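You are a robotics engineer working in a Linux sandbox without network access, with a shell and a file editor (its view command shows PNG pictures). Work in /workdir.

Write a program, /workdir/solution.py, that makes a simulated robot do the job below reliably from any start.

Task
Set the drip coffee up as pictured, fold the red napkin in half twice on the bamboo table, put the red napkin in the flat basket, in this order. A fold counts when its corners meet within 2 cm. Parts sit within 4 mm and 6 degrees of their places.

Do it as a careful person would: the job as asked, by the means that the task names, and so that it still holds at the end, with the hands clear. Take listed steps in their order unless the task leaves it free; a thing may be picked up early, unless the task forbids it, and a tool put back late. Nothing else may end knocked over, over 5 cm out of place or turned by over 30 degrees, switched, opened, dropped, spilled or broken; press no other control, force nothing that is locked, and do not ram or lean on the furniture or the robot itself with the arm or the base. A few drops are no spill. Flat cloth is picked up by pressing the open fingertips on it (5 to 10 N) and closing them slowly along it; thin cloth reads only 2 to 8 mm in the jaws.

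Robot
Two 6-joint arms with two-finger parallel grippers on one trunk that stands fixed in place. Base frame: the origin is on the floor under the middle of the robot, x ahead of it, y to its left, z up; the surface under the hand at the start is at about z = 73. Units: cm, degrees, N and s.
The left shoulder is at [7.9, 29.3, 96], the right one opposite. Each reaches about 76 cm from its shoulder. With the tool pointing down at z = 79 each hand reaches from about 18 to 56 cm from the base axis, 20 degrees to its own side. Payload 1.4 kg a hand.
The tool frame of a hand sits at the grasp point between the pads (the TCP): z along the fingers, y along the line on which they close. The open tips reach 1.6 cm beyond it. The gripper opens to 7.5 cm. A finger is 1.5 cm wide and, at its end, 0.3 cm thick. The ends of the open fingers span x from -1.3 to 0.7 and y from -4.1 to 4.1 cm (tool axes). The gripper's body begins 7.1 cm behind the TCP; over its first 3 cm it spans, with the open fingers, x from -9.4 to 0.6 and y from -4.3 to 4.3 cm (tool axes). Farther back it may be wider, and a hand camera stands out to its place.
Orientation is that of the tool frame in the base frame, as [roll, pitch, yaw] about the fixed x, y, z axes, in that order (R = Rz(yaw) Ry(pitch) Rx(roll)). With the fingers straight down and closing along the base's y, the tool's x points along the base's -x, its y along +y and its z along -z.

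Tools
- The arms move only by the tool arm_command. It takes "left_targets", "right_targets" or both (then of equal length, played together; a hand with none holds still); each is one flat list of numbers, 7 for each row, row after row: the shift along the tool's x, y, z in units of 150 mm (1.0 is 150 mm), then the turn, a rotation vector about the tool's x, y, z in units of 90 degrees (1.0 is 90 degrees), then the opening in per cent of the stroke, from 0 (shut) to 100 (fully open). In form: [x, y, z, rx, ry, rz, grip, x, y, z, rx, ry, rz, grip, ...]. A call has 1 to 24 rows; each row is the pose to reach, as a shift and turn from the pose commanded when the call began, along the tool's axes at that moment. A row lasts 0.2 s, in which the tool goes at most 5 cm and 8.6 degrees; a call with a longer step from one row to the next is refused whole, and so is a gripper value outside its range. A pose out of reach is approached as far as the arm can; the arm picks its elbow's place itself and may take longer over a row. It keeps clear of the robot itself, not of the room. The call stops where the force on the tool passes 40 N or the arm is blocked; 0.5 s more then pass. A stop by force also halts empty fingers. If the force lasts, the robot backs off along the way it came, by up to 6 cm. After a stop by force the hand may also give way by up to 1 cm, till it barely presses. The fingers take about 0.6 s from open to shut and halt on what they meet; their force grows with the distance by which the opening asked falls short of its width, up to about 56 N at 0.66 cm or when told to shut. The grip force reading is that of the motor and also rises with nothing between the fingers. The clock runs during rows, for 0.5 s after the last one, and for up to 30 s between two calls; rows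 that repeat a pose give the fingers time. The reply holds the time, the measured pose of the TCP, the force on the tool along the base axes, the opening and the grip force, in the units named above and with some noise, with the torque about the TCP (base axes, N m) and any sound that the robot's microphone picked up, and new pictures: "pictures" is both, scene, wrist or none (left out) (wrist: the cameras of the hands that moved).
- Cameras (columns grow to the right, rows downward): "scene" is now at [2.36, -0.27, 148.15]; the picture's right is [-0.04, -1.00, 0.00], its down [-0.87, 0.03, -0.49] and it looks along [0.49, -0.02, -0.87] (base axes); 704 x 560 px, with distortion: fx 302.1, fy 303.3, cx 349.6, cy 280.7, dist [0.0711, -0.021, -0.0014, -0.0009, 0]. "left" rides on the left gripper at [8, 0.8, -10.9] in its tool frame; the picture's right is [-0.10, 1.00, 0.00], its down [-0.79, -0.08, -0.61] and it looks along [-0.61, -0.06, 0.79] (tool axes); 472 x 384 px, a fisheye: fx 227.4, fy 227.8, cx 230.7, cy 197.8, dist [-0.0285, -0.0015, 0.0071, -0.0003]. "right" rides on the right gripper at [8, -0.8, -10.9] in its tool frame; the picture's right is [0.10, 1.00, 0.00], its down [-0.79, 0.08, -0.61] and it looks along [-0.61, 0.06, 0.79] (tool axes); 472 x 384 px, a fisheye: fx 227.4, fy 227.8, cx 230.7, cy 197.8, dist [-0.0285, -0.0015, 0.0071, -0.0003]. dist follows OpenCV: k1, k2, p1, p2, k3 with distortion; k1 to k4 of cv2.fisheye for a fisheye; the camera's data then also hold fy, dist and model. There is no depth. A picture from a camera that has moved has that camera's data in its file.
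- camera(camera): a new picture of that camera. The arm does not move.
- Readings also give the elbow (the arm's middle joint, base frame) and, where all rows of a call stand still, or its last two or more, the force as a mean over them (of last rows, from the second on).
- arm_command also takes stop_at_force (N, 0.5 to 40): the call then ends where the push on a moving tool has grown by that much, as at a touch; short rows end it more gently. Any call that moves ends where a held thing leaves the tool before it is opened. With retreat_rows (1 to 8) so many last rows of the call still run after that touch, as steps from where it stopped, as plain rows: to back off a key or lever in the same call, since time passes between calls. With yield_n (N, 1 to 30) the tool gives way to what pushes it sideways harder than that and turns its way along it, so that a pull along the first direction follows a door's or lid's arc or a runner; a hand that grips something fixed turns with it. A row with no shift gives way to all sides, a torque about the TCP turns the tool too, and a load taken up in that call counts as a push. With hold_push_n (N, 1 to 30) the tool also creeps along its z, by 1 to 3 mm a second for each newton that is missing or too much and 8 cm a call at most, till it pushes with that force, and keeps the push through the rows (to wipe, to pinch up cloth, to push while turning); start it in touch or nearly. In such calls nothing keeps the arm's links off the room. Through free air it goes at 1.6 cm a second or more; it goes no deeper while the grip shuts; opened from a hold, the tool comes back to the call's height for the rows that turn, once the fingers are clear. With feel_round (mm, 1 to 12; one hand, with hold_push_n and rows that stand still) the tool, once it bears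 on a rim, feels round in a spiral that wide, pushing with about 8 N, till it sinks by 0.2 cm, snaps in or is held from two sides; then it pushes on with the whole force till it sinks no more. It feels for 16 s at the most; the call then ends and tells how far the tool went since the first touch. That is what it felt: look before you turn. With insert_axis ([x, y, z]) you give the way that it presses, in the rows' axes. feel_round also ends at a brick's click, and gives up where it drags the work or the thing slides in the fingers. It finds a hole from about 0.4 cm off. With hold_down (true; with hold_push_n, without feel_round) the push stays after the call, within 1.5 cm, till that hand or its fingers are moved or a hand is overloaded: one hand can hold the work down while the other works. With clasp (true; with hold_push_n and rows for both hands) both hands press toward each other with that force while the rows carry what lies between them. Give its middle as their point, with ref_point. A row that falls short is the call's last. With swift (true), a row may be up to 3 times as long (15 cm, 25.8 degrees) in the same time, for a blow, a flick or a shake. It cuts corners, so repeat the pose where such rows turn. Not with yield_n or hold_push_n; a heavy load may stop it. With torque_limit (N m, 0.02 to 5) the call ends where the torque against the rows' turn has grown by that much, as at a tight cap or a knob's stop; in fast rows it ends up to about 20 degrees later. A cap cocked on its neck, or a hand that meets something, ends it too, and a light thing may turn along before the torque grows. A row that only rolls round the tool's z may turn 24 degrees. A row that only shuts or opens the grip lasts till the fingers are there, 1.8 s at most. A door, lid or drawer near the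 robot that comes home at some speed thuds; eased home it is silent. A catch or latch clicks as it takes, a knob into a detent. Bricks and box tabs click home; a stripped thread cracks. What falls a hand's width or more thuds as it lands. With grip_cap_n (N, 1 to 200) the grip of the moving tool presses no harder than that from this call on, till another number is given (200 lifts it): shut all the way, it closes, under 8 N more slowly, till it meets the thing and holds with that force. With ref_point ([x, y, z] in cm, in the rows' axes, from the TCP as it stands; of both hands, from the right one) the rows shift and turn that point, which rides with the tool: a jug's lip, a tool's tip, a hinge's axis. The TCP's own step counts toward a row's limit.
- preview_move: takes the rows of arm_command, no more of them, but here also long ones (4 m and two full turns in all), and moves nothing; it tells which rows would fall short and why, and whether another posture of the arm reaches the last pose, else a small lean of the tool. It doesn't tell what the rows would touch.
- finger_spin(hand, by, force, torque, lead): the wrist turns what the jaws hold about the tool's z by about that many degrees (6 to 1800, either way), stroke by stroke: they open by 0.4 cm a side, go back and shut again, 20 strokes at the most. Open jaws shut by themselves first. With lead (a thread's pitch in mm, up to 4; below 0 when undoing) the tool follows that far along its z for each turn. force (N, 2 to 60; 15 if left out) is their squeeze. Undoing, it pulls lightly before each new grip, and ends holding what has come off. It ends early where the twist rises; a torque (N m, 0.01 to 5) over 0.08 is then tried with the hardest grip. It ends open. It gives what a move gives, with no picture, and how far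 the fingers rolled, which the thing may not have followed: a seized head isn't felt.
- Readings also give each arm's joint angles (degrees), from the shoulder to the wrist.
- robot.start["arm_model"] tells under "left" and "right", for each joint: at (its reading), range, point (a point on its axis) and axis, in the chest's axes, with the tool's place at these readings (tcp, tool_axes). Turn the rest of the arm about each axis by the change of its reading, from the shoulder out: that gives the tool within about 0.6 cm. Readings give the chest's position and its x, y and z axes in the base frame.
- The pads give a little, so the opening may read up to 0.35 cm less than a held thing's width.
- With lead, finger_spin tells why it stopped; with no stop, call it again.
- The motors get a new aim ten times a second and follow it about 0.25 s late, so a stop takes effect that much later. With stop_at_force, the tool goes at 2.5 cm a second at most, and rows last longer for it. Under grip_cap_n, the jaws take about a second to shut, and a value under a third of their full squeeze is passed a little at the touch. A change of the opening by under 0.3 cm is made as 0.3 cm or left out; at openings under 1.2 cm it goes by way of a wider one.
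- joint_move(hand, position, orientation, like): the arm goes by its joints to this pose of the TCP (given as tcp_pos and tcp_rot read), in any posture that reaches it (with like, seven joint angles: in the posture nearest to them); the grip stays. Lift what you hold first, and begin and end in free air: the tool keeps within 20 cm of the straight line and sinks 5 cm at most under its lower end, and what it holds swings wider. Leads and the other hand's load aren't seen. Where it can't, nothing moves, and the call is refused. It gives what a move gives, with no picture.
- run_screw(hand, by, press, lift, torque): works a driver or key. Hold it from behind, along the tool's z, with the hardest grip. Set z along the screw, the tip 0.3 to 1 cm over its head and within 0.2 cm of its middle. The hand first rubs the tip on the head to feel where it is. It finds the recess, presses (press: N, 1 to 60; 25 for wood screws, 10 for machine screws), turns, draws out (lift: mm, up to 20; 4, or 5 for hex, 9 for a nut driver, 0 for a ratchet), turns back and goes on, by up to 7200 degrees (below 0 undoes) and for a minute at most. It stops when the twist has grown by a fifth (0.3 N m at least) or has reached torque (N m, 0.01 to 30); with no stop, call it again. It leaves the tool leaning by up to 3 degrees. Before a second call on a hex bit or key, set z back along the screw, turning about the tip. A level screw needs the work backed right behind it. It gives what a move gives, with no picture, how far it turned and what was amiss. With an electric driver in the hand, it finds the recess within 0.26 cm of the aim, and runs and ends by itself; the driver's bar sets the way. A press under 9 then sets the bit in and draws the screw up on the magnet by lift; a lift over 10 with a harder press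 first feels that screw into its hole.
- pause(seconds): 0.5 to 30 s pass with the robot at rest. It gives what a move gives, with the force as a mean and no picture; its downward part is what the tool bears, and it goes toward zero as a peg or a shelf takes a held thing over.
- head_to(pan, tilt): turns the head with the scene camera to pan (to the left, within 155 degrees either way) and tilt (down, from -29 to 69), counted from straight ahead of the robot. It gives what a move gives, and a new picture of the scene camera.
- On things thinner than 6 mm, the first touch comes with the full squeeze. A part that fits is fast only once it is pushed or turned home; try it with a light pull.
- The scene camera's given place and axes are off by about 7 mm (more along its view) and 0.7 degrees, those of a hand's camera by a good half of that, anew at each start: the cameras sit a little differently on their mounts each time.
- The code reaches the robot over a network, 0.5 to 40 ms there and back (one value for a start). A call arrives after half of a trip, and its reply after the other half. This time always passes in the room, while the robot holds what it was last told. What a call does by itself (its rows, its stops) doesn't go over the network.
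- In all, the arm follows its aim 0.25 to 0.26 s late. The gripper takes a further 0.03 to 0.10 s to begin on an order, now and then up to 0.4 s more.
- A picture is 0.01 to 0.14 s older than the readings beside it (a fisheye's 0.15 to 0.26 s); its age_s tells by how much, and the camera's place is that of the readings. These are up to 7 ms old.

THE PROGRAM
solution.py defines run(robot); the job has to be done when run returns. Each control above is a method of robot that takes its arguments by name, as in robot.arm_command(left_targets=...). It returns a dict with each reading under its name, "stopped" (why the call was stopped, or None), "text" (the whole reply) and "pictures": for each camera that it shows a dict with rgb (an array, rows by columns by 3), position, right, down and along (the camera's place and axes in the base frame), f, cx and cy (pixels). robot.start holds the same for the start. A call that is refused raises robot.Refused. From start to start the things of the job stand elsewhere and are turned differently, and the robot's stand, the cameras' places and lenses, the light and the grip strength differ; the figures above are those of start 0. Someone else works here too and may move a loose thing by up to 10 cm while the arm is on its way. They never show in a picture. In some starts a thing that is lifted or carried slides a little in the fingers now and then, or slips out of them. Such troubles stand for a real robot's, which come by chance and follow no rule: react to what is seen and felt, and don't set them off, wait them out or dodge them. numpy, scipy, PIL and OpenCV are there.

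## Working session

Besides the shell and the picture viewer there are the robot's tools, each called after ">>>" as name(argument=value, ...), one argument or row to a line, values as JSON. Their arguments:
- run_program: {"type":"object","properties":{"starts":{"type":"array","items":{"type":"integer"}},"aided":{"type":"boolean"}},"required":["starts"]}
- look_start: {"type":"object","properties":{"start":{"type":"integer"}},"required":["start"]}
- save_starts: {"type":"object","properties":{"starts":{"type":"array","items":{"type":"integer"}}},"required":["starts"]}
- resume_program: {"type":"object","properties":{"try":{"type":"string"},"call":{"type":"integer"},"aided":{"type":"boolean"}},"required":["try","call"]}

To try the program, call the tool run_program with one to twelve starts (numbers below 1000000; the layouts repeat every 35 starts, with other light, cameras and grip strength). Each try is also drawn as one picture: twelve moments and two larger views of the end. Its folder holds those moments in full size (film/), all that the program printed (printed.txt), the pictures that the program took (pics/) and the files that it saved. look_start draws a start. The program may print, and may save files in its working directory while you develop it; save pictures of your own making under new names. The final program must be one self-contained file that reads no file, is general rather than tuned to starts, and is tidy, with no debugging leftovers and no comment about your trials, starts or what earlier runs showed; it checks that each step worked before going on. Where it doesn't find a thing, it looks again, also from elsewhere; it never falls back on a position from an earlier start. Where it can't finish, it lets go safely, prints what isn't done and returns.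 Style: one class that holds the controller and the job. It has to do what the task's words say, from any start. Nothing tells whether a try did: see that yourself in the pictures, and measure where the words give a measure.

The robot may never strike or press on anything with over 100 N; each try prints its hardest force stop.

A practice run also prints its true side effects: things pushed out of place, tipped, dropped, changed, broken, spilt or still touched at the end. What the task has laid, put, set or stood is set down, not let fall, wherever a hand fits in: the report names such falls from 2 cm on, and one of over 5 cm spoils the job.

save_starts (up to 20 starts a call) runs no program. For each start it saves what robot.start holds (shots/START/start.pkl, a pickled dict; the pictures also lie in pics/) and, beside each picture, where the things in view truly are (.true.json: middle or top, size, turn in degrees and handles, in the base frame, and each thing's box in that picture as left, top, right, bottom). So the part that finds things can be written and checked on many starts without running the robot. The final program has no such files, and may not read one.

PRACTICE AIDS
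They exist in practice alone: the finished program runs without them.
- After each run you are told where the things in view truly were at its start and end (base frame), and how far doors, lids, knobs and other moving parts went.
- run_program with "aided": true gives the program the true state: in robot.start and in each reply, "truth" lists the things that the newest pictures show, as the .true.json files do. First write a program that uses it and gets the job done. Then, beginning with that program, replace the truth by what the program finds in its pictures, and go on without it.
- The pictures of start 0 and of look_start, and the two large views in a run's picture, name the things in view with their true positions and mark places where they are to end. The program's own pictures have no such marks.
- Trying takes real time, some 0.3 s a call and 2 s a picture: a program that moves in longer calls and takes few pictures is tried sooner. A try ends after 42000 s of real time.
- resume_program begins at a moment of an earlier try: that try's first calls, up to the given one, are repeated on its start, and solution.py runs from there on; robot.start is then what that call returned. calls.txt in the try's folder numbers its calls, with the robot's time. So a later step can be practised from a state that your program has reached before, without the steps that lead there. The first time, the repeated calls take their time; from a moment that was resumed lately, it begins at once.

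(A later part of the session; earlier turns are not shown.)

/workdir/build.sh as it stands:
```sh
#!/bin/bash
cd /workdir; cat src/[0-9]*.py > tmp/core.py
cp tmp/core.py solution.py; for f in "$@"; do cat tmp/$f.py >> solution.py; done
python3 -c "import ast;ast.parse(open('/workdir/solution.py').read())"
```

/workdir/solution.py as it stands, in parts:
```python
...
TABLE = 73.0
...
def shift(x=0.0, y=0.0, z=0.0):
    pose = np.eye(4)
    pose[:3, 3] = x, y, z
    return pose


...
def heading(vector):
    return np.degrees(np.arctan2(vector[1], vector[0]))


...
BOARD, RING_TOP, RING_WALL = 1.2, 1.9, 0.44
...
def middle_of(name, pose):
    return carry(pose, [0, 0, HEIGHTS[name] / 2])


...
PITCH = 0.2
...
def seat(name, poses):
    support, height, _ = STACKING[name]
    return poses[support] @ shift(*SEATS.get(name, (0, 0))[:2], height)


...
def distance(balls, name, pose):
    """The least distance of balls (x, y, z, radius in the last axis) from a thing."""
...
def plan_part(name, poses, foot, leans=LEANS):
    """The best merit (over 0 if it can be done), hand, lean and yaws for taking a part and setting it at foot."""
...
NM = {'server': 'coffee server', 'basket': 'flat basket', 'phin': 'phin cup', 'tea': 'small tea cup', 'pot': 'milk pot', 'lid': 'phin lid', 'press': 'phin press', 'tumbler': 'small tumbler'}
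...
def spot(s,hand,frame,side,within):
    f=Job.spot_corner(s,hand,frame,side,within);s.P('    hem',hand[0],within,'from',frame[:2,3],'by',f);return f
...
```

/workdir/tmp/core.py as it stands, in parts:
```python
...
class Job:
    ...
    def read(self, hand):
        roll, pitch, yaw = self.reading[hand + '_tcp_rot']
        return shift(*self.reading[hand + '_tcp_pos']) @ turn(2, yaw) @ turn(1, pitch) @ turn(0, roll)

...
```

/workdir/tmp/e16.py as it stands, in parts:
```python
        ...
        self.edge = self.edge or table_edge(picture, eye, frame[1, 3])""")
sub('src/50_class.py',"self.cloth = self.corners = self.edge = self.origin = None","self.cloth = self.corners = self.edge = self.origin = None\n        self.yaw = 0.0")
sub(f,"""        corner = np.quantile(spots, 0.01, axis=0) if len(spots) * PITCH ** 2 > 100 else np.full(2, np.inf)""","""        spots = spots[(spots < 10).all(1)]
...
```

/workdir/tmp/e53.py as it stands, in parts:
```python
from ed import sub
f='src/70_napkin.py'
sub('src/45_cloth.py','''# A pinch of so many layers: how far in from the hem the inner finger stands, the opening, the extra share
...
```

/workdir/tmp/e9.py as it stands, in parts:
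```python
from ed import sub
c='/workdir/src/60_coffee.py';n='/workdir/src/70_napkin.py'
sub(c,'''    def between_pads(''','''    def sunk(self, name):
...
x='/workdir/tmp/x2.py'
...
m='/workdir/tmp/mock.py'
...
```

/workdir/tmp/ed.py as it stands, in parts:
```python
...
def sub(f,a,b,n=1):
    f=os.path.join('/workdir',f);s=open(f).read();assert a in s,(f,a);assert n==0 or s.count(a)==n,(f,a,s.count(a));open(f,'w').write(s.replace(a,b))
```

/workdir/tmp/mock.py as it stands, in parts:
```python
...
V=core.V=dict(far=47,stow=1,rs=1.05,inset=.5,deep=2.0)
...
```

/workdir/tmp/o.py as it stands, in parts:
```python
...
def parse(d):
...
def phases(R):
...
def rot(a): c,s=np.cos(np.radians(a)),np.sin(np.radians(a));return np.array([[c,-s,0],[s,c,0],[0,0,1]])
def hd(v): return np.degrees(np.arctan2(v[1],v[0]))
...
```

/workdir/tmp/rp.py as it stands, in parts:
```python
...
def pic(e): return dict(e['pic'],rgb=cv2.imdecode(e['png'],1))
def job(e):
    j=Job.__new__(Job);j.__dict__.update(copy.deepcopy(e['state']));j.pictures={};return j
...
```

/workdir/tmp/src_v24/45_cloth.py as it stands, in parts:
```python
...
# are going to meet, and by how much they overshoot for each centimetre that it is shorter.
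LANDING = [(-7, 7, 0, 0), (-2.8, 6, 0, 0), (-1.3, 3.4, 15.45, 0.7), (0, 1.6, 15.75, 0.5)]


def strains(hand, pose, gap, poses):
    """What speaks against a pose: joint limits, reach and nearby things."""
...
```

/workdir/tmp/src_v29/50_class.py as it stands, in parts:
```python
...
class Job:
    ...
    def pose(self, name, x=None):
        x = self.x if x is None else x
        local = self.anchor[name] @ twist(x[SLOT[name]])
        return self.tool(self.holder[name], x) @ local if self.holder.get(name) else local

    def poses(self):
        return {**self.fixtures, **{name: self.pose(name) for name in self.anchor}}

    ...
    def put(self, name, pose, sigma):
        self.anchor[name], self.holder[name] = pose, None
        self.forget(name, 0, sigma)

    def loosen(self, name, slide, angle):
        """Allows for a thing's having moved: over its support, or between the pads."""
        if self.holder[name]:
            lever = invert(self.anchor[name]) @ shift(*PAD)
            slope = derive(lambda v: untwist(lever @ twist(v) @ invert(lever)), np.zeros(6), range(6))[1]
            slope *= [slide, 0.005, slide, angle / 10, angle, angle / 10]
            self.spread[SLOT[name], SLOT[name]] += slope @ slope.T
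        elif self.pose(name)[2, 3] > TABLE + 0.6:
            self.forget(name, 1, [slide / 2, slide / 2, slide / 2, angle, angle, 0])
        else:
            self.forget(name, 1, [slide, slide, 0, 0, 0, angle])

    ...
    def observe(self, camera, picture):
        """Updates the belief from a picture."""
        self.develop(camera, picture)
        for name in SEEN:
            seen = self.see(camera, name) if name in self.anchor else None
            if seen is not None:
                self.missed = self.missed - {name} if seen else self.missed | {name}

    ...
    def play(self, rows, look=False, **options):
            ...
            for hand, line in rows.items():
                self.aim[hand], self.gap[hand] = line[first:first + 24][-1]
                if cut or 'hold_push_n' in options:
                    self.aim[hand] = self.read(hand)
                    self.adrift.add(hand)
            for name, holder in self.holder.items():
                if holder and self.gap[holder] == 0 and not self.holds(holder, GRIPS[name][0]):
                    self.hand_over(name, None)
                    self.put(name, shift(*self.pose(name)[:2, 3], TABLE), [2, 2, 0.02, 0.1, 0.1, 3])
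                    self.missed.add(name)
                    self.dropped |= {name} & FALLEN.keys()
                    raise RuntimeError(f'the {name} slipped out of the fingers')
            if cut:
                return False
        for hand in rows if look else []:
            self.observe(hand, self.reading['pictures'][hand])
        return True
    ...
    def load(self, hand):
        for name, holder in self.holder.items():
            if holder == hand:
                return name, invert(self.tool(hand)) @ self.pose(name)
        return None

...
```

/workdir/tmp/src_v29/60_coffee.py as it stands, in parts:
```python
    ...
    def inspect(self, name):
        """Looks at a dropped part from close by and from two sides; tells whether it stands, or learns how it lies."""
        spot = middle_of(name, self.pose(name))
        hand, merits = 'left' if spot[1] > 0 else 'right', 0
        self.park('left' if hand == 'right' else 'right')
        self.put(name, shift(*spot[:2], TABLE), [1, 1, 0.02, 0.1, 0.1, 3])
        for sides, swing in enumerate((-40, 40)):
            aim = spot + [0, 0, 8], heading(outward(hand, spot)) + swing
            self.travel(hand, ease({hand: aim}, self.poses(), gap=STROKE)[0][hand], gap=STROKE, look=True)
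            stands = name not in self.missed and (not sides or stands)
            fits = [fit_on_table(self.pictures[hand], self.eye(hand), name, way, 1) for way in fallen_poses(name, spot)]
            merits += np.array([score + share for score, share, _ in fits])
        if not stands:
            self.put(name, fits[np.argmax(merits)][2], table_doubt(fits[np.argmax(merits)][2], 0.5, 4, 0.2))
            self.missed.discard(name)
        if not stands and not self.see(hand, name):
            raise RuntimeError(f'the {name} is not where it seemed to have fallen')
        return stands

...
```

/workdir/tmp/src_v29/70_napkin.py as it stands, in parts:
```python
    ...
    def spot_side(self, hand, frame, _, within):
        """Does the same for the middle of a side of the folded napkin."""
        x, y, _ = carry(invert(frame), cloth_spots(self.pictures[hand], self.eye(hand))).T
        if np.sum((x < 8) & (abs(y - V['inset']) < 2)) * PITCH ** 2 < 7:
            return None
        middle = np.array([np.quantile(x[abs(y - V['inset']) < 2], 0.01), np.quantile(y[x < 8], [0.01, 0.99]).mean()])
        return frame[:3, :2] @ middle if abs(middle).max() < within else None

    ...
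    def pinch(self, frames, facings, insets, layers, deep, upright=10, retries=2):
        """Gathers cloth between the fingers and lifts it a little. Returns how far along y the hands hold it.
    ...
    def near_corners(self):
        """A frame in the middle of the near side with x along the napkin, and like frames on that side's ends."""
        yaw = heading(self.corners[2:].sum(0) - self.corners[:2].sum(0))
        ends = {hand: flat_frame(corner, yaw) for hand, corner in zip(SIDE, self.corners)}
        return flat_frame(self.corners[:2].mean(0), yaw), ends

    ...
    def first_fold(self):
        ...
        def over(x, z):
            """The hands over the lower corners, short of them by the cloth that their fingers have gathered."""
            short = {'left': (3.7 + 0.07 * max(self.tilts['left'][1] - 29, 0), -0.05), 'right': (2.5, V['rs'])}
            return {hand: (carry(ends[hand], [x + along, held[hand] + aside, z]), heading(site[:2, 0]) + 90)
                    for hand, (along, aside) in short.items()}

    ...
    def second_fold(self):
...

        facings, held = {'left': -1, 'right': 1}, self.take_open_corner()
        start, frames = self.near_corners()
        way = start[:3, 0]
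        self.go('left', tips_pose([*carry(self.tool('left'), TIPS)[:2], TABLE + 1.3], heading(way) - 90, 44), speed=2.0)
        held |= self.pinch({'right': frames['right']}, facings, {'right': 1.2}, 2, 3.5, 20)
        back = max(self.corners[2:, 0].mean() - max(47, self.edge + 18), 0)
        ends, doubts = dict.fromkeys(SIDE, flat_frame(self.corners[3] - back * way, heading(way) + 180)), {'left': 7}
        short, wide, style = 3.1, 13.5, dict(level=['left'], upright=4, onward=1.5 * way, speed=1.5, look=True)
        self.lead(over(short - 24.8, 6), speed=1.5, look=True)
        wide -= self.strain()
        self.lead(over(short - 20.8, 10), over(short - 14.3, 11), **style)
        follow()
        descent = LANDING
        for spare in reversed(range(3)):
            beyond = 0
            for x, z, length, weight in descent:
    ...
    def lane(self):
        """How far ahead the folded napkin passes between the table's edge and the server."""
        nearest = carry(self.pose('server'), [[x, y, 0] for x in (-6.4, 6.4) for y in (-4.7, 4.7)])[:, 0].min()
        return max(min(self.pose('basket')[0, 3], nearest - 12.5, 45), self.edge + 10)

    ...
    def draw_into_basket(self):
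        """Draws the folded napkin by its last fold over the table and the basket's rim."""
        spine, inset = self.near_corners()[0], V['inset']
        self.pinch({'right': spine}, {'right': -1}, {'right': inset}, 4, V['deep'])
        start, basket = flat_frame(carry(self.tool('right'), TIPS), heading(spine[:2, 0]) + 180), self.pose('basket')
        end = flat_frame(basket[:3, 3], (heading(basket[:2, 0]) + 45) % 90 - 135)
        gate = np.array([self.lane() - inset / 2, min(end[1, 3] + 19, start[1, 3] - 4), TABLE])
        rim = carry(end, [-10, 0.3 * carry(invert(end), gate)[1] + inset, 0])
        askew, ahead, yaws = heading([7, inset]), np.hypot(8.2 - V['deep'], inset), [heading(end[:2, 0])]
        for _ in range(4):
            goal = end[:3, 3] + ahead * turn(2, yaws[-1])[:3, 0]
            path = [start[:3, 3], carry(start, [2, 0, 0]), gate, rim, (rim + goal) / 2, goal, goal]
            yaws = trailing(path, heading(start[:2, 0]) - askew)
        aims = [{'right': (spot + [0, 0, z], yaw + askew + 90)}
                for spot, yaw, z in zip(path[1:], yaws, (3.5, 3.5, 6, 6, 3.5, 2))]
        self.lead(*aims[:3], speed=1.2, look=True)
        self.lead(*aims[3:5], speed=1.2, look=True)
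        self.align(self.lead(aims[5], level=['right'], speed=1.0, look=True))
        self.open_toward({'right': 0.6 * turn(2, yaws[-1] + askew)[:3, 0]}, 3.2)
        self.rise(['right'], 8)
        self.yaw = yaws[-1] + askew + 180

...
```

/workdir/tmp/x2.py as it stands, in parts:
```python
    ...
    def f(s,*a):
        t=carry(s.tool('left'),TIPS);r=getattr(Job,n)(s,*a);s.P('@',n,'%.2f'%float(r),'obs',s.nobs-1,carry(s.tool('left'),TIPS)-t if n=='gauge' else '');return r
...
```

```bash
cd /workdir/tmp && cat > o7.py <<'E'
from o import *
for d in sorted(glob.glob('/workdir/runs/'+sys.argv[1]+'*')):
    T=open(d+'/out.txt').read();L=T.split('\n');R=parse(d);Y={int(m[0]):float(m[1]) for m in re.findall(r'@ found obs (\d+) yaw (-?\d+)',T)}
    g=[l.split('gap')[1][:11] for l in L if l[:1]=='#' and 'basket>pinch' in l and 'rise r' in l]
    print(d[-4:],([l for l in L if l[:1]=='{']+[''])[0],g)
    last=None
    for tag,e in phases(R):
        if tag not in('F1','F2','SW','cap','cal','END'): continue
        C=e['C'];one=norm(C[0]-C[1])>20
        a=hd(C[3]-C[2]) if one else Y.get(e['i'],last)
        if tag=='cal': continue
        last=a;D=(C-C[3])@rot(a);f=lambda v:'%4.1f,%4.1f,%4.1f'%tuple(v)
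        if one: print('   %-4s#%d a%3.0f 0-3 %s | 1-2 %s'%(tag,e['i'],a,f(D[0]),f(D[1]-D[2])))
        else: print('   %-4s#%d a%3.0f c0 %s | c1 %s | c2 %s MAX %.1f xy %.1f mid %.1f'%(tag,e['i'],a,f(D[0]),f(D[1]),f(D[2]),norm(C[:,None]-C,axis=2).max(),norm(C[:,None,:2]-C[:,:2],axis=2).max(),norm(C-C.mean(0),axis=1).max()))
E
python3 o7.py 056
```

```text
1260 {'inset': 5.2, 'deep': 2.8, 'rs': 1.05} [' 0.28 33.3 ']
   F1  #125 a  8 0-3  1.1,-1.7, 0.1 | 1-2  1.7,-0.0, 0.1
   F2  #139 a  7 0-3  1.1,-1.6, 0.1 | 1-2  1.0, 0.4,-0.4
   F2  #177 a  8 c0  1.3,-0.6, 0.0 | c1  1.9, 0.2, 0.3 | c2  2.1,-0.4, 0.4 MAX 2.1 xy 2.1 mid 1.3
   SW  #182 a100 c0  1.2,-0.6, 0.0 | c1  1.7, 0.1, 0.3 | c2  1.9,-0.3, 0.4 MAX 1.9 xy 1.9 mid 1.2
   cap #187 a100 c0  1.3,-0.8, 0.0 | c1  1.3, 0.1, 0.3 | c2  0.1, 0.4, 0.5 MAX 1.8 xy 1.7 mid 1.0
   END #193 a119 c0  1.4,-0.6, 0.0 | c1  1.0, 0.4, 0.7 | c2  0.3, 0.7, 0.6 MAX 1.8 xy 1.7 mid 1.1
1261 {'inset': 3.3, 'deep': 2.6, 'rs': 1.65} [' 0.29 32.5 ']
   F1  #115 a  9 0-3  0.9,-1.6, 0.5 | 1-2  1.9, 0.3, 0.1
   F2  #129 a  7 0-3  1.0,-1.6, 0.2 | 1-2  1.3, 0.5,-0.4
   F2  #169 a  9 c0  0.9,-0.6, 0.0 | c1  0.5, 0.4, 0.7 | c2  1.2,-1.4, 0.3 MAX 2.0 xy 2.0 mid 1.2
   SW  #174 a 90 c0  0.9,-0.6, 0.0 | c1  0.5, 0.4, 0.6 | c2  1.2,-1.5, 0.7 MAX 2.0 xy 2.0 mid 1.3
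   cap #179 a 90 c0  0.9,-0.6, 0.0 | c1  0.2, 0.4, 0.6 | c2  0.0,-0.8, 0.7 MAX 1.4 xy 1.2 mid 0.8
   END #185 a113 c0  0.4,-0.3, 0.0 | c1 -0.6, 0.9, 0.5 | c2 -0.6, 0.1, 0.6 MAX 1.6 xy 1.6 mid 0.9
1263 {'inset': -3.8, 'deep': 2.2, 'rs': 1.05} [' 0.29 34.0 ']
   F1  #111 a  6 0-3  0.7,-1.6, 0.2 | 1-2  1.3, 0.2, 0.0
   F2  #125 a  5 0-3  1.1,-1.4, 0.3 | 1-2 -1.4, 0.5, 0.3
   F2  #139 a  5 0-3  0.9,-0.8, 0.4 | 1-2 -0.2, 0.4, 0.0
   F2  #177 a 11 c0  0.8, 1.0, 0.0 | c1  0.6, 0.5, 1.3 | c2 -0.4,-0.1, 0.5 MAX 1.7 xy 1.6 mid 1.0
   SW  #182 a 92 c0  0.8, 1.0, 0.0 | c1  0.5, 0.5, 1.3 | c2 -0.5,-0.1, 0.5 MAX 1.8 xy 1.7 mid 1.0
   cap #187 a 92 c0  0.7, 1.2, 0.0 | c1  0.3, 0.4, 1.3 | c2 -0.6,-0.3, 0.5 MAX 2.0 xy 2.0 mid 1.2
   END #193 a 87 c0  0.6, 0.8, 0.0 | c1 -0.2, 0.1, 1.6 | c2 -1.0,-0.3, 0.7 MAX 2.0 xy 1.9 mid 1.1
1264 {'inset': 5.2, 'deep': 2.8, 'rs': 1.65} [' 0.29 36.7 ']
   F1  #113 a  9 0-3 -0.2,-1.4, 0.1 | 1-2  2.0,-0.3, 0.1
   F2  #127 a  7 0-3 -0.2,-1.3, 0.0 | 1-2  1.2, 0.0,-0.4
   F2  #161 a 16 c0  0.1,-0.8, 0.0 | c1 -0.7, 0.6, 0.4 | c2 -0.8, 0.6, 0.5 MAX 1.7 xy 1.6 mid 1.0
   SW  #166 a 91 c0  0.1,-0.7, 0.0 | c1 -0.7, 0.7, 0.3 | c2 -1.1, 1.1, 0.5 MAX 2.2 xy 2.2 mid 1.1
   cap #171 a 91 c0  0.1,-0.8, 0.0 | c1 -1.1, 0.8, 0.2 | c2 -2.2, 2.2, 0.0 MAX 3.8 xy 3.8 mid 2.2
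   END #177 a110 c0 -0.1,-0.7, 0.1 | c1 -2.3, 1.0, 0.1 | c2 -3.3, 2.4, 0.1 MAX 4.4 xy 4.4 mid 2.5
1266 {'inset': 3.3, 'deep': 2.6, 'rs': 1.05} [' 0.19 32.3 ']
   F1  #128 a 10 0-3  0.5,-1.6, 0.4 | 1-2  1.1,-0.1, 0.1
   F2  #142 a  9 0-3  0.8,-1.4, 0.1 | 1-2  0.5, 0.3,-0.2
   F2  #176 a  5 c0  0.5, 0.1, 0.0 | c1  2.3,-0.1, 0.4 | c2  0.2, 0.1, 0.4 MAX 2.3 xy 2.3 mid 1.6
   SW  #181 a 95 c0  0.4, 0.1, 0.1 | c1  2.2,-0.1, 0.5 | c2 -0.1, 0.5, 0.4 MAX 2.3 xy 2.3 mid 1.6
   cap #186 a 95 c0  0.5, 0.1, 0.1 | c1  2.3,-0.2, 0.6 | c2 -2.1, 1.3, 0.0 MAX 4.7 xy 4.6 mid 2.5
   END #192 a114 c0  0.5, 0.2, 0.1 | c1  2.4,-0.2, 0.7 | c2 -2.9, 1.6, 0.0 MAX 5.7 xy 5.6 mid 3.2
1268 {'inset': -3.8, 'deep': 2.2, 'rs': 1.65} [' 0.28 31.4 ']
   F1  #148 a  9 0-3  0.7,-1.5, 0.2 | 1-2  1.5, 0.1, 0.0
   F2  #162 a  7 0-3  0.8,-1.4, 0.1 | 1-2  0.6, 0.1,-0.3
   F2  #196 a 10 c0  0.4, 0.6, 0.1 | c1  1.3, 0.2, 0.2 | c2 -0.2,-0.5, 0.5 MAX 1.6 xy 1.6 mid 0.9
   SW  #201 a 90 c0  0.4, 0.6, 0.1 | c1  1.3, 0.2, 0.2 | c2 -0.2,-0.2, 0.6 MAX 1.6 xy 1.6 mid 0.9
   cap #206 a 90 c0  0.3, 0.7, 0.1 | c1  1.3, 0.0, 0.1 | c2  0.0, 0.0, 0.5 MAX 1.4 xy 1.3 mid 0.9
   END #212 a 85 c0  0.1, 0.5, 0.1 | c1  0.9,-0.5, 0.2 | c2 -0.2,-0.3, 0.4 MAX 1.4 xy 1.4 mid 0.9
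1270 {'inset': 5.2, 'deep': 2.8, 'rs': 1.05} [' 0.3 54.0 ']
   F1  #47 a 16 0-3  0.7,-1.6, 0.2 | 1-2  1.2,-0.3, 0.1
   F2  #61 a 15 0-3  0.7,-1.6, 0.2 | 1-2  0.5, 0.2,-0.2
   F2  #101 a 11 c0  0.9,-0.2, 0.0 | c1  1.1, 0.1, 0.0 | c2  1.2,-0.8, 0.0 MAX 1.4 xy 1.4 mid 0.8
   SW  #106 a102 c0  0.9,-0.3, 0.0 | c1  1.0, 0.2, 0.1 | c2  1.0,-0.8, 0.0 MAX 1.3 xy 1.3 mid 0.8
   cap #111 a102 c0  0.9,-0.3, 0.0 | c1  0.2, 0.9, 0.1 | c2 -0.6, 1.1, 0.2 MAX 2.0 xy 2.0 mid 1.0
   END #117 a126 c0  0.9, 1.7, 0.0 | c1  0.5, 4.9, 0.0 | c2  0.1, 5.2, 0.0 MAX 5.2 xy 5.2 mid 3.0
1273 {'inset': 3.3, 'deep': 2.6, 'rs': 1.65} [' 0.99 32.5 ']
   F1  #113 a 10 0-3  0.9,-1.9, 0.1 | 1-2  1.7,-0.0, 0.1
   F2  #127 a  9 0-3  0.9,-1.8, 0.1 | 1-2  1.5, 0.4, 0.3
   F2  #165 a 11 c0  1.4,-0.9, 0.0 | c1  2.1,-0.0, 0.1 | c2  1.8, 0.0, 1.2 MAX 2.2 xy 2.1 mid 1.4
   SW  #170 a 97 c0  1.4,-1.0, 0.0 | c1  2.2,-0.2, 0.1 | c2  1.7,-0.0, 1.2 MAX 2.2 xy 2.2 mid 1.4
   cap #175 a 97 c0  1.3,-1.0, 0.0 | c1  1.7,-0.1, 0.2 | c2  1.0, 0.2, 1.4 MAX 1.8 xy 1.7 mid 1.1
   END #181 a121 c0  1.5,-0.9, 0.0 | c1  1.0,-0.3, 1.2 | c2 -0.7, 0.8, 2.1 MAX 3.4 xy 2.7 mid 1.9
1274 {'inset': -3.8, 'deep': 2.2, 'rs': 1.05} []
   F1  #200 a  9 0-3  0.9,-1.9, 0.5 | 1-2  1.5, 0.2, 0.2
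   F2  #214 a  7 0-3  1.0,-1.7, 0.2 | 1-2  1.1, 0.6,-0.4
   F2  #254 a  4 c0  1.2,-0.8, 0.0 | c1  0.6, 0.2, 0.6 | c2  1.8,-1.0, 0.2 MAX 2.1 xy 2.1 mid 1.1
   SW  #259 a 95 c0  1.2,-0.7, 0.0 | c1  0.6, 0.2, 0.6 | c2  1.7,-0.9, 0.2 MAX 1.9 xy 1.9 mid 1.0
1276 {'inset': 5.2, 'deep': 2.8, 'rs': 1.65} [' 0.98 31.2 ']
   F1  #107 a 12 0-3  0.9,-2.5, 0.4 | 1-2  1.6, 0.1, 0.0
   F2  #121 a 11 0-3  1.0,-2.5, 0.6 | 1-2  1.2, 0.6, 0.4
   F2  #159 a  8 c0  0.6,-1.0, 0.0 | c1  0.8, 0.6, 0.4 | c2 -0.6, 1.0, 0.4 MAX 2.3 xy 2.3 mid 1.2
   SW  #169 a 88 c0  0.2,-0.8, 0.0 | c1  0.6, 1.0, 0.2 | c2 -0.5, 2.3, 0.2 MAX 3.2 xy 3.2 mid 1.8
   cap #174 a 88 c0  0.3,-0.9, 0.0 | c1  0.7, 1.0, 0.2 | c2 -0.4, 2.3, 0.1 MAX 3.3 xy 3.3 mid 1.8
   END #180 a129 c0  0.8,-0.6, 0.0 | c1  0.3, 1.6, 0.0 | c2  0.4, 2.7, 0.1 MAX 3.3 xy 3.3 mid 1.7
1279 {'inset': 3.3, 'deep': 2.6, 'rs': 1.05} [' 1.07 30.5 ']
   F1  #114 a  8 0-3  0.5,-1.5, 0.2 | 1-2  1.2,-0.7, 0.1
   F2  #128 a  7 0-3  0.6,-1.6, 0.1 | 1-2  0.6,-0.4, 0.1
   F2  #162 a 12 c0 -0.1, 1.0, 0.0 | c1  0.7, 0.1, 0.0 | c2 -0.8, 0.3, 0.5 MAX 1.6 xy 1.5 mid 0.8
   SW  #167 a 94 c0  0.1, 1.1, 0.0 | c1  0.8, 0.0, 0.0 | c2 -0.7, 0.4, 0.5 MAX 1.6 xy 1.5 mid 0.8
   cap #172 a 94 c0 -0.1, 1.0, 0.0 | c1  0.4, 0.2, 0.0 | c2 -1.3, 0.6, 0.5 MAX 1.8 xy 1.7 mid 1.1
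   END #178 a104 c0  0.3, 1.3, 0.0 | c1  0.5, 0.6, 0.2 | c2 -1.5, 1.5, 0.4 MAX 2.1 xy 2.1 mid 1.5
1293 {'inset': -3.8, 'deep': 2.2, 'rs': 1.65} [' 0.26 33.3 ']
   F1  #119 a  9 0-3  0.6,-1.2, 0.1 | 1-2  1.2,-0.4, 0.2
   F2  #133 a  7 0-3  0.8,-1.2, 0.1 | 1-2  0.3, 0.2,-0.1
   F2  #167 a  7 c0  0.8,-0.1, 0.0 | c1  1.5, 0.0, 0.0 | c2  1.0, 0.4, 0.0 MAX 1.5 xy 1.5 mid 0.8
   SW  #172 a 98 c0  0.8,-0.2, 0.0 | c1  1.4, 0.0, 0.0 | c2  0.9, 0.4, 0.0 MAX 1.4 xy 1.4 mid 0.8
   cap #177 a 98 c0  1.0, 0.1, 0.0 | c1  1.5, 0.2, 0.0 | c2  1.0, 0.4, 0.0 MAX 1.6 xy 1.6 mid 0.9
   END #183 a 72 c0  1.1,-0.3, 0.0 | c1  1.4,-0.5, 0.0 | c2  0.9,-0.1, 0.0 MAX 1.5 xy 1.5 mid 0.9
```

```bash
cd /workdir && sed -n 1,45p runs/056_start1270/out.txt | cut -c1-250; echo; grep -n ">>" runs/056_start1274/out.txt | head -3; grep -E "^#" runs/056_start1274/out.txt | awk '{print $2,$4}' | sed 's/>.*//' | uniq -f1 -c | head -20
```

```text
{'inset': 5.2, 'deep': 2.8, 'rs': 1.05}
#1 t4 w9 begin>find_napkin>survey>park>travel r 14 [ 22.22 -40.76 100.05] lag [0.17 0.2  0.04] F [-1.1, 0.6, -1.8] gap 7.5 0.1 
#2 t7 w17 begin>find_napkin>survey>park>travel l 13 [22.   41.   99.92] lag [-0.03  0.02 -0.09] F [-0.3, -1.5, -0.5] gap 7.5 0.1 
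  obs0 s  
@ found obs 0 yaw -1 edge 29.4 [31.01 30.83] mid [47.68 23.17] in basket [ 0.11 55.53] -2
  obs1 l  ser:91 phi:81 lid:83 tea:71 tum:72 bas:58/58  | tumbler off [-17.66   3.96  -1.21] tilt 0.0 ERR [ 0.03  0.04 -0.07] ttilt 0
#5 t21 w70 take>grasp>travel l 28 [47.79  3.2  84.6 ] lag [ 0.02 -0.17  0.34] F [-0.1, 0.8, 0.3] gap 7.5 0.1 
  obs2 l  ser:95 phi:86 lid:66/64 tea!47/47/38 tum:55  | tumbler off [-17.65   3.97  -1.22] tilt 0.0 ERR [ 0.04  0.05 -0.07] ttilt 0
#6 t23 w79 take>grasp l 9 [47.56  2.56 80.14] lag [ 0.06 -0.07  0.33] F [0.7, 0.1, 0.7] gap 7.5 0.1 
  obs3 l  ser:88 phi:60/73 lid:62/54 tea!35/53/53/50 tum:54/63  | tumbler off [-17.65   3.97  -1.22] tilt 0.0 ERR [ 0.04  0.05 -0.07] ttilt 0
#7 t25 w85 take>grasp>nudge l 3 [47.48  2.57 79.54] lag [ 0.11 -0.03  0.32] F [-0.3, -0.6, 0.7] gap 7.5 0.1 
#8 t27 w90 take>grasp>fingers l 4 [47.47  2.49 79.5 ] lag [ 0.1  -0.1   0.28] F [-0.6, 0.8, -0.7] gap 6.0 0.1 
#9 t28 w96 take>grasp>fingers l 3 [47.43  2.45 79.51] lag [ 0.08 -0.12  0.29] F [-1.2, 0.5, -0.9] gap 5.32 31.9 
  obs4 l  ser:93 phi:76 lid:77 tea!36/42/52/47 tum:77  | tumbler off [-18.45   4.45  -0.45] tilt 1.9 ERR [ 0.05 -0.03 -0.1 ] ttilt 2
#10 t30 w108 take l 7 [46.84  2.83 80.31] lag [-0.47  0.35 -1.1 ] F [0.6, 0.2, -1.4] gap 5.32 31.3 
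#11 t35 w129 set_down>travel l 18 [63.   -1.56 83.64] lag [0. 0. 0.] F [-3.5, 1.3, 0.6] gap 0.0 13.5 stopped in row 15 (left hand): the held thing left the tool; the commanded pose is now the
>> the tumbler slipped out of the fingers
#12 t37 w133 release>fingers l 5 [63.08 -1.61 83.71] lag [ 0.05 -0.09  0.08] F [1.1, -0.8, -0.5] gap 2.0 0.0 
#13 t38 w140 release>withdraw l 5 [61.69 -0.85 86.41] lag [ 0.09 -0.12 -0.21] F [1.9, -1.7, -0.2] gap 2.0 0.1 
#14 t40 w144 survey>park>travel l 7 [ 61.69  -0.76 100.41] lag [0.06 0.15 0.49] F [-3.3, 1.8, -1.3] gap 2.0 0.0 
#16 t46 w159 survey>park>travel l 22 [ 22.01  41.16 100.06] lag [0.01 0.19 0.04] F [2.1, 0.4, 0.8] gap 2.0 0.2 
  obs5 s  ser:95 phi:78 lid:96 tea:84 pre:81 pot:61 tum:77 bas:98  | tumbler off [-4.67  0.53 -1.22] tilt 0.0 ERR [ 1.03  0.01 -1.27] ttilt 0
  obs6 r  ser:90 tum!39/38/38/37  | tumbler off [-4.66  0.56 -1.22] tilt 0.0 ERR [ 1.03  0.04 -1.27] ttilt 0
#19 t55 w190 recover>inspect>travel r 30 [60.28 -1.49 86.48] lag [0.11 0.2  0.14] F [-0.7, -0.5, 0.4] gap 7.5 0.0 
  obs7 r  ser:100 tum!35/36/36/35  | tumbler off [-4.69  0.52 -1.22] tilt 0.0 ERR [ 1.    0.01 -1.27] ttilt 0
#20 t61 w210 recover>inspect>travel r 16 [60.56 -1.81 86.27] lag [-0.06  0.23  0.07] F [-1.8, -0.2, -0.3] gap 7.5 0.0 
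>> there is no room to stand the tumbler up
#22 t70 w235 survey>park>travel r 27 [ 22.25 -40.64 100.11] lag [0.24 0.3  0.11] F [1.0, 0.1, 0.0] gap 7.5 0.0 
  obs8 s  ser:97 phi:78 lid:96 tea:84 pre:81 pot:63 tum!7/47/60 bas:98  | tumbler off [-5.71  0.61  6.7 ] tilt 172.2 ERR [ 0.25  0.54 -1.12] ttilt 0
  obs9 r  ser:90 tum!36/35/36/37  | tumbler off [-4.16  0.5  -1.22] tilt 0.0 ERR [ 1.53 -0.01 -1.27] ttilt 0
#25 t81 w263 recover>inspect>travel r 30 [60.82 -1.4  86.47] lag [-0.06  0.2   0.15] F [-2.2, -1.3, -0.3] gap 7.5 0.0 
  obs10 r  ser:97 tum!35/37/36/36  | tumbler off [-4.14  0.51 -1.22] tilt 0.0 ERR [ 1.54 -0.   -1.27] ttilt 0
#26 t87 w278 recover>inspect>travel r 16 [61.18 -1.63 86.7 ] lag [0.1  0.31 0.52] F [0.3, 0.2, -0.4] gap 7.5 0.0 
>> the tumbler is not where it seemed to have fallen
#28 t96 w299 survey>park>travel r 27 [ 22.13 -40.88 100.06] lag [0.09 0.08 0.06] F [1.7, 0.1, -0.1] gap 7.5 0.0 
  obs11 s  ser:95 phi:78 lid:96 tea:84 pre:84 pot:61 tum:47/55 bas:98  | tumbler off [-4.3   0.64  6.74] tilt 180.0 ERR [ 1.37  0.12 -1.11] ttilt 0
  obs12 r  ser:89 tum!39/37/38/40  | tumbler off [-4.3   0.64 -1.22] tilt 0.0 ERR [ 1.38  0.13 -1.27] ttilt 0
#31 t104 w322 recover>inspect>travel r 30 [60.64 -1.17 86.76] lag [0.07 0.17 0.33] F [-0.3, -0.4, 0.6] gap 7.5 0.0 
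  obs13 r  ser:93 tum!32/33/33  | tumbler off [-4.29  0.64 -1.22] tilt 0.0 ERR [ 1.38  0.13 -1.27] ttilt 0
#32 t110 w337 recover>inspect>travel r 16 [60.63 -1.39 86.08] lag [-0.16  0.23 -0.29] F [0.0, 0.2, -0.4] gap 7.5 0.1 
>> the tumbler is not where it seemed to have fallen
FAILED place tumbler
#34 t118 w354 find_napkin>survey>park>travel r 27 [ 22.13 -40.85 100.09] lag [0.12 0.11 0.09] F [0.9, -0.1, -0.2] gap 7.5 0.0 
  obs14 s  ser:95 phi:78 lid:94 tea:84 pre:84 pot:63 tum:45/60 bas:98 
    NAP 14 s [32.7 38.7  0.1] [32.4  8.4  0.1] [62.8  7.6  0.1] [63.  37.8  0.1] 1.0

79:>> the fingers missed the press
292:>> the pot does not go into its place
808:>>                                               ^^^^^^^^^^^^^^^^^^^^^^^^^^^^^^
      2 t4 begin
      6 t21 take
     12 t35 set_down
      6 t57 take
     11 t71 set_down
      6 t89 take
      2 t102 release
      1 t110 survey
      6 t118 take
     16 t133 set_down
      6 t162 take
     15 t175 set_down
      6 t213 take
     59 t228 set_down
      7 t370 release
      1 t392 survey
      6 t400 take
      9 t417 set_down
      6 t438 take
     12 t450 set_down
```

```bash
cd /workdir && grep -n "LANDING" -B3 -A2 src/45_cloth.py; awk 'NR>=160 && NR<=215' runs/056_start1274/out.txt | cut -c1-210 | grep -v "^#" | sed 's/.*| pot/pot/' | head -30; for d in runs/053_* runs/056_*; do echo -n "${d: -4} "; grep "@ shortfall" $d/out.txt | awk '{printf "%s ",$3}'; echo; done
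```

```text
10-PINCHES = {1: (5.0, 0.2, 0.0, 0.45), 2: (5.0, 0.0, 0.2, 0.45), 4: (4.4, 0.1, 0.45, 0.48)}
11-# The second fold's way down: how far the hands are along and up, how long the lower half then is if the corners
12-# are going to meet, and by how much they overshoot for each centimetre that it is shorter.
13:LANDING = [(-7, 7, 0, 0), (-2.8, 6, 0, 0), (-1.3, 3.4, 15.35, 0.7), (0, 1.6, 15.65, 0.5)]
14-
15-
  obs69 r  ser:100 phi:71  | lid off [ 0.01 -0.    0.  ] tilt 0.1 ERR [ 0.09 -0.    0.  ] ttilt 0
  obs70 r  ser:100 phi:62/74  | lid off [ 0.01 -0.    0.01] tilt 0.0 ERR [ 0.09 -0.    0.01] ttilt 0
pot off [-30.2   -5.07  -1.17] tilt 0.1 ERR [-0.06  0.37 -0.01] ttilt 0
pot off [-30.19  -5.07  -1.17] tilt 0.1 ERR [-0.05  0.38 -0.01] ttilt 0
pot off [-30.18  -5.07  -1.18] tilt 0.1 ERR [-0.05  0.38 -0.01] ttilt 0
pot off [-30.61  -5.02   0.59] tilt 1.7 ERR [-0.11  0.44 -0.05] ttilt 1
pot off [-0.39 -0.55  2.08] tilt 0.8 ERR [-0.14  0.08 -0.16] ttilt 0
pot off [ 0.29 -0.05  1.64] tilt 0.4 ERR [-0.1   0.07 -0.2 ] ttilt 0
pot off [-0.28 -0.05  0.57] tilt 0.6 ERR [-0.15  0.07 -0.17] ttilt 1
pot off [-0.   -0.02  1.41] tilt 0.2 ERR [-0.09  0.02 -0.13] ttilt 1
pot off [0.14 0.03 1.12] tilt 0.2 ERR [-0.15  0.06 -0.12] ttilt 1
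pot off [0.27 0.13 0.56] tilt 0.5 ERR [-0.14  0.05 -0.17] ttilt 1
pot off [0.28 0.13 0.56] tilt 0.3 ERR [-0.12  0.06 -0.18] ttilt 1
pot off [0.3  0.19 0.56] tilt 1.0 ERR [-0.12  0.09 -0.18] ttilt 0
pot off [0.35 0.17 0.58] tilt 0.7 ERR [-0.15  0.08 -0.16] ttilt 0
pot off [-0.03  0.03  0.9 ] tilt 0.6 ERR [-0.1   0.05 -0.14] ttilt 1
pot off [-0.36 -0.13  0.82] tilt 0.8 ERR [-0.12  0.01 -0.12] ttilt 1
pot off [-0.36 -0.15  1.01] tilt 0.8 ERR [-0.12 -0.01 -0.13] ttilt 1
pot off [ 0.1  -0.14  1.8 ] tilt 0.1 ERR [-0.09 -0.   -0.13] ttilt 1
pot off [-0.17 -0.19  0.82] tilt 0.4 ERR [-0.14  0.05 -0.12] ttilt 1
pot off [-0.27 -0.19  1.07] tilt 0.6 ERR [-0.14  0.05 -0.16] ttilt 1
pot off [ 0.25 -0.16  1.87] tilt 0.4 ERR [-0.15  0.07 -0.17] ttilt 1
pot off [-0.1  -0.24  1.18] tilt 0.3 ERR [-0.17 -0.01 -0.16] ttilt 1
pot off [ 0.04 -0.29  0.62] tilt 0.1 ERR [-0.13  0.05 -0.12] ttilt 1
pot off [ 0.29 -0.11  0.55] tilt 0.9 ERR [-0.12  0.1  -0.18] ttilt 0
pot off [ 0.31 -0.09  0.56] tilt 0.9 ERR [-0.1   0.01 -0.17] ttilt 0
pot off [ 0.28 -0.1   0.55] tilt 0.8 ERR [-0.14  0.01 -0.18] ttilt 1
1226 0.93 0.93 0.58 0.68 
1228 -0.35 -0.03 -0.13 -0.10 
1229 -0.05 -0.92 -1.02 -0.70 
1232 0.61 0.41 0.35 0.11 
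1234 -1.89 -3.29 -1.84 -2.28 
1236 0.97 1.06 0.39 0.28 
1238 0.08 0.03 
1242 -0.71 -0.91 -0.60 -0.98 
1245 0.51 0.81 0.04 0.49 
1246 -0.48 -0.20 
1255 0.29 0.89 -0.10 0.50 
1258 0.10 0.21 
1260 -0.69 -1.03 -0.66 0.02 
1261 0.26 0.67 0.05 0.46 
1263 -1.31 -0.82 -0.71 -0.69 
1264 -0.23 0.32 
1266 0.05 0.04 
1268 -0.24 -0.30 
1270 0.60 1.00 0.36 0.51 
1273 -0.43 -0.62 -0.94 0.14 
1274 0.52 0.86 0.24 0.65 
1276 -0.60 -0.22 -0.74 0.13 
1279 -0.38 -0.20 
1293 -0.13 0.57 
```

```bash
cd /workdir/tmp && python3 o.py 053 F2 | grep -v "0-3" | cut -c1-140
```

```text
1226 ['Done.']
   F2  #163 c0  1.0, 0.0, 0.0 | c1  2.6,-0.1, 0.6 | c2  2.5,-1.4, 1.3 MAX 3.1 xy 2.9 mid 1.6
1228 ['Done.']
   F2  #165 c0  0.3, 0.4, 0.0 | c1  1.0, 1.2, 0.3 | c2 -0.4, 0.3, 0.7 MAX 1.7 xy 1.7 mid 1.1
1229 ['Done.']
   F2  #189 c0  1.3,-0.7, 0.0 | c1  1.2, 0.2, 0.2 | c2  0.9, 0.2, 0.3 MAX 1.5 xy 1.5 mid 0.9
1232 ['the pot does not go into its place', '                                     ']
1234 ['Done.']
   F2  #196 c0  0.2,-4.4, 0.2 | c1  0.8,-0.4, 0.1 | c2 -0.7, 0.3, 0.2 MAX 4.8 xy 4.8 mid 3.3
1236 ['the tumbler slipped out of the finger', 'not found: server, tumbler', 'not found: server, tumbler', 'not found: tumbler', 'the finger
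   F2  #124 c0  0.3, 1.0, 0.0 | c1 -0.4, 1.7, 0.6 | c2 -0.7, 1.4, 0.8 MAX 1.9 xy 1.8 mid 1.1
1238 ['the tea slipped out of the fingers', 'not found: tea', 'not found: tea', 'not found: tea', '                                     ']
   F2  #234 c0  0.6, 0.9, 0.0 | c1  1.7, 0.7, 0.0 | c2  0.8, 0.7, 0.7 MAX 1.9 xy 1.9 mid 1.0
1242 ['Done.']
   F2  #167 c0  0.0,-0.4, 0.1 | c1  0.4,-1.7, 0.1 | c2 -0.4,-0.2, 0.1 MAX 1.7 xy 1.7 mid 1.2
1245 ['                                     ']
   F2  #230 c0  0.3, 0.3, 0.0 | c1  0.9,-0.1, 0.6 | c2 -5.2, 0.7, 1.3 MAX 6.2 xy 6.1 mid 4.3
1246 ['Done.']
   F2  #180 c0  0.2, 1.3, 0.0 | c1  1.0, 0.9, 1.0 | c2 -1.8, 2.6, 0.0 MAX 3.5 xy 3.3 mid 2.2
1255 ['Done.']
   F2  #167 c0  0.1,-0.5, 0.0 | c1 -0.6,-0.3, 1.3 | c2 -1.0, 0.5, 0.6 MAX 1.6 xy 1.5 mid 0.9
1258 ['the phin has been moved', 'Done.']
   F2  #178 c0  0.2, 0.8, 0.0 | c1  0.7, 0.7, 0.2 | c2 -0.1, 0.6, 0.6 MAX 1.0 xy 1.0 mid 0.6
```

```bash
cd /workdir/tmp && python3 - <<'E'
from ed import sub
N='src/70_napkin.py'
sub(N,"""        if np.sum((x < 8) & (abs(y - V['inset']) < 2)) * PITCH ** 2 < 7:
            return None
        middle = np.array([np.quantile(x[abs(y - V['inset']) < 2], 0.01), np.quantile(y[x < 8], [0.01, 0.99]).mean()])
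""","""        pinched = abs(y - FOLD_INSET) < 2
        if np.sum((x < 8) & pinched) * PITCH ** 2 < 7:
            return None
        middle = np.array([np.quantile(x[pinched], 0.01), np.quantile(y[x < 8], [0.01, 0.99]).mean()])
""")
sub(N,"short = {'left': (3.7 + 0.07","short = {'left': (3.4 + 0.07")
sub(N,"(2.5, V['rs'])","(2.5, 1.2)")
sub(N,"short, wide, style = 3.1, 13.5,","short, wide, style = 3.25, 13.5,")
sub(N,"""        spine, inset = self.near_corners()[0], V['inset']
        self.pinch({'right': spine}, {'right': -1}, {'right': inset}, 4, V['deep'])
""","""        spine, deep = self.near_corners()[0], 2.2
        self.pinch({'right': spine}, {'right': -1}, {'right': FOLD_INSET}, 4, deep)
""")
sub(N,"self.lane() - inset / 2,","self.lane() - FOLD_INSET / 2,")
sub(N,"gate)[1] + inset, 0])","gate)[1] + FOLD_INSET, 0])")
sub(N,"heading([7, inset]), np.hypot(8.2 - V['deep'], inset),","heading([7, FOLD_INSET]), np.hypot(8.2 - deep, FOLD_INSET),")
sub('src/45_cloth.py',"(-1.3, 3.4, 15.35, 0.7), (0, 1.6, 15.65, 0.5)]\n","""(-1.3, 3.4, 15.45, 0.7), (0, 1.6, 15.75, 0.5)]
# The folded napkin is taken this far from the middle of its last fold, toward the end where the layers are joined.
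FOLD_INSET = -3.8
""")
C='src/50_class.py'
sub(C,"""    def loosen(self, name, slide, angle):""","""    def put_upright(self, name, spot, slide):
        \"\"\"Takes a dropped part to stand near a spot: on the table, or on the server.\"\"\"
        if distance(np.array([*spot[:2], TABLE + 1, 0]), 'server', self.pose('server')) < 0:
            self.put(name, shift(*spot[:2], TABLE + BOARD), [slide, slide, 0.3, 4, 4, 3])
        else:
            self.put(name, shift(*spot[:2], TABLE), [slide, slide, 0.02, 0.1, 0.1, 3])

    def loosen(self, name, slide, angle):""")
sub(C,"self.put(name, shift(*self.pose(name)[:2, 3], TABLE), [2, 2, 0.02, 0.1, 0.1, 3])","self.put_upright(name, self.pose(name)[:3, 3], 2)")
sub('src/60_coffee.py',"self.put(name, shift(*spot[:2], TABLE), [1, 1, 0.02, 0.1, 0.1, 3])","self.put_upright(name, spot, 1)")
E
cd .. && ./build.sh && grep -n "V\[" solution.py; awk 'length>120{print FILENAME":"FNR": "length}' src/*.py; cat > tmp/k9.py <<'E'
from rp import *
L={e['i']:e for e in load('056_start1270')}
j=job(L[5]);spot=np.array([63.,-1.56,73]);j.put_upright('tumbler',spot,2);j.missed.add('tumbler');t=L[5]['state']['truth'][NM['tumbler']]['centre']
j.observe('scene',pic(L[5]));print('tumbler' in j.missed,middle_of('tumbler',j.pose('tumbler')),t);sp=middle_of('tumbler',j.pose('tumbler'))
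for i in(6,7):
    j=job(L[i]);j.put_upright('tumbler',sp,1);j.observe('right',pic(L[i]));print('tumbler' in j.missed,middle_of('tumbler',j.pose('tumbler')),j.pose('tumbler')[:3,2])
P=j.poses();print(plan_part('tumbler',P,seat('tumbler',P)[:3,3]))
E
cd tmp; python3 k9.py; timeout 300 python3 mock.py 0 5 9 20 2>&1 | tail -4 | cut -c1-120; python3 -m pyflakes ../solution.py 2>&1 | head
```

```text
False [60.35 -1.45 77.98] [60.7, -1.8, 78.1]
False [60.1  -1.53 78.15] [-0.01 -0.    1.  ]
False [60.17 -1.51 78.09] [-0.01 -0.    1.  ]
(np.float64(4.54), 'right', 46, np.float64(27.74140447752578), np.float64(25.074499985289243))
0 t232 n109  | first  at [45. 24.] th10 | secon  | stow   p[[0,21,0],[0,21,0]] [[-8,29,0],[19,24,0]] t[[0,4,0]] p[[0,8,0
5 t230 n111  | first  at [54. 13.] th10 | secon  | stow   p[[0,21,0],[0,21,0]] [[-22,41,-0],[11,36,0]] t[[0,4,0]] p[[0,8
9 t245 n117  | first  at [54. 13.] th10 | secon  | stow   t[[-0,5,0],[-0,12,0]] p[[0,24,0],[0,24,0]] [[-22,41,-0],[11,36
20 t244 n117  | first  at [45. 21.] th10 | secon  | stow   t[[-0,4,0],[1,16,0]] p[[0,23,0],[0,23,0]] [[-8,29,0],[10,18,0
python3.13: No module named pyflakes
```

```bash
cd /workdir && ./build.sh && cp -r src tmp/src_v30 && cp solution.py tmp/solution_A.py && grep -nE "open\(|pickle|import " solution.py
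```

```text
7:import contextlib
8:import itertools
10:import cv2
11:import numpy as np
12:from numpy.linalg import norm
13:from scipy.optimize import least_squares
```

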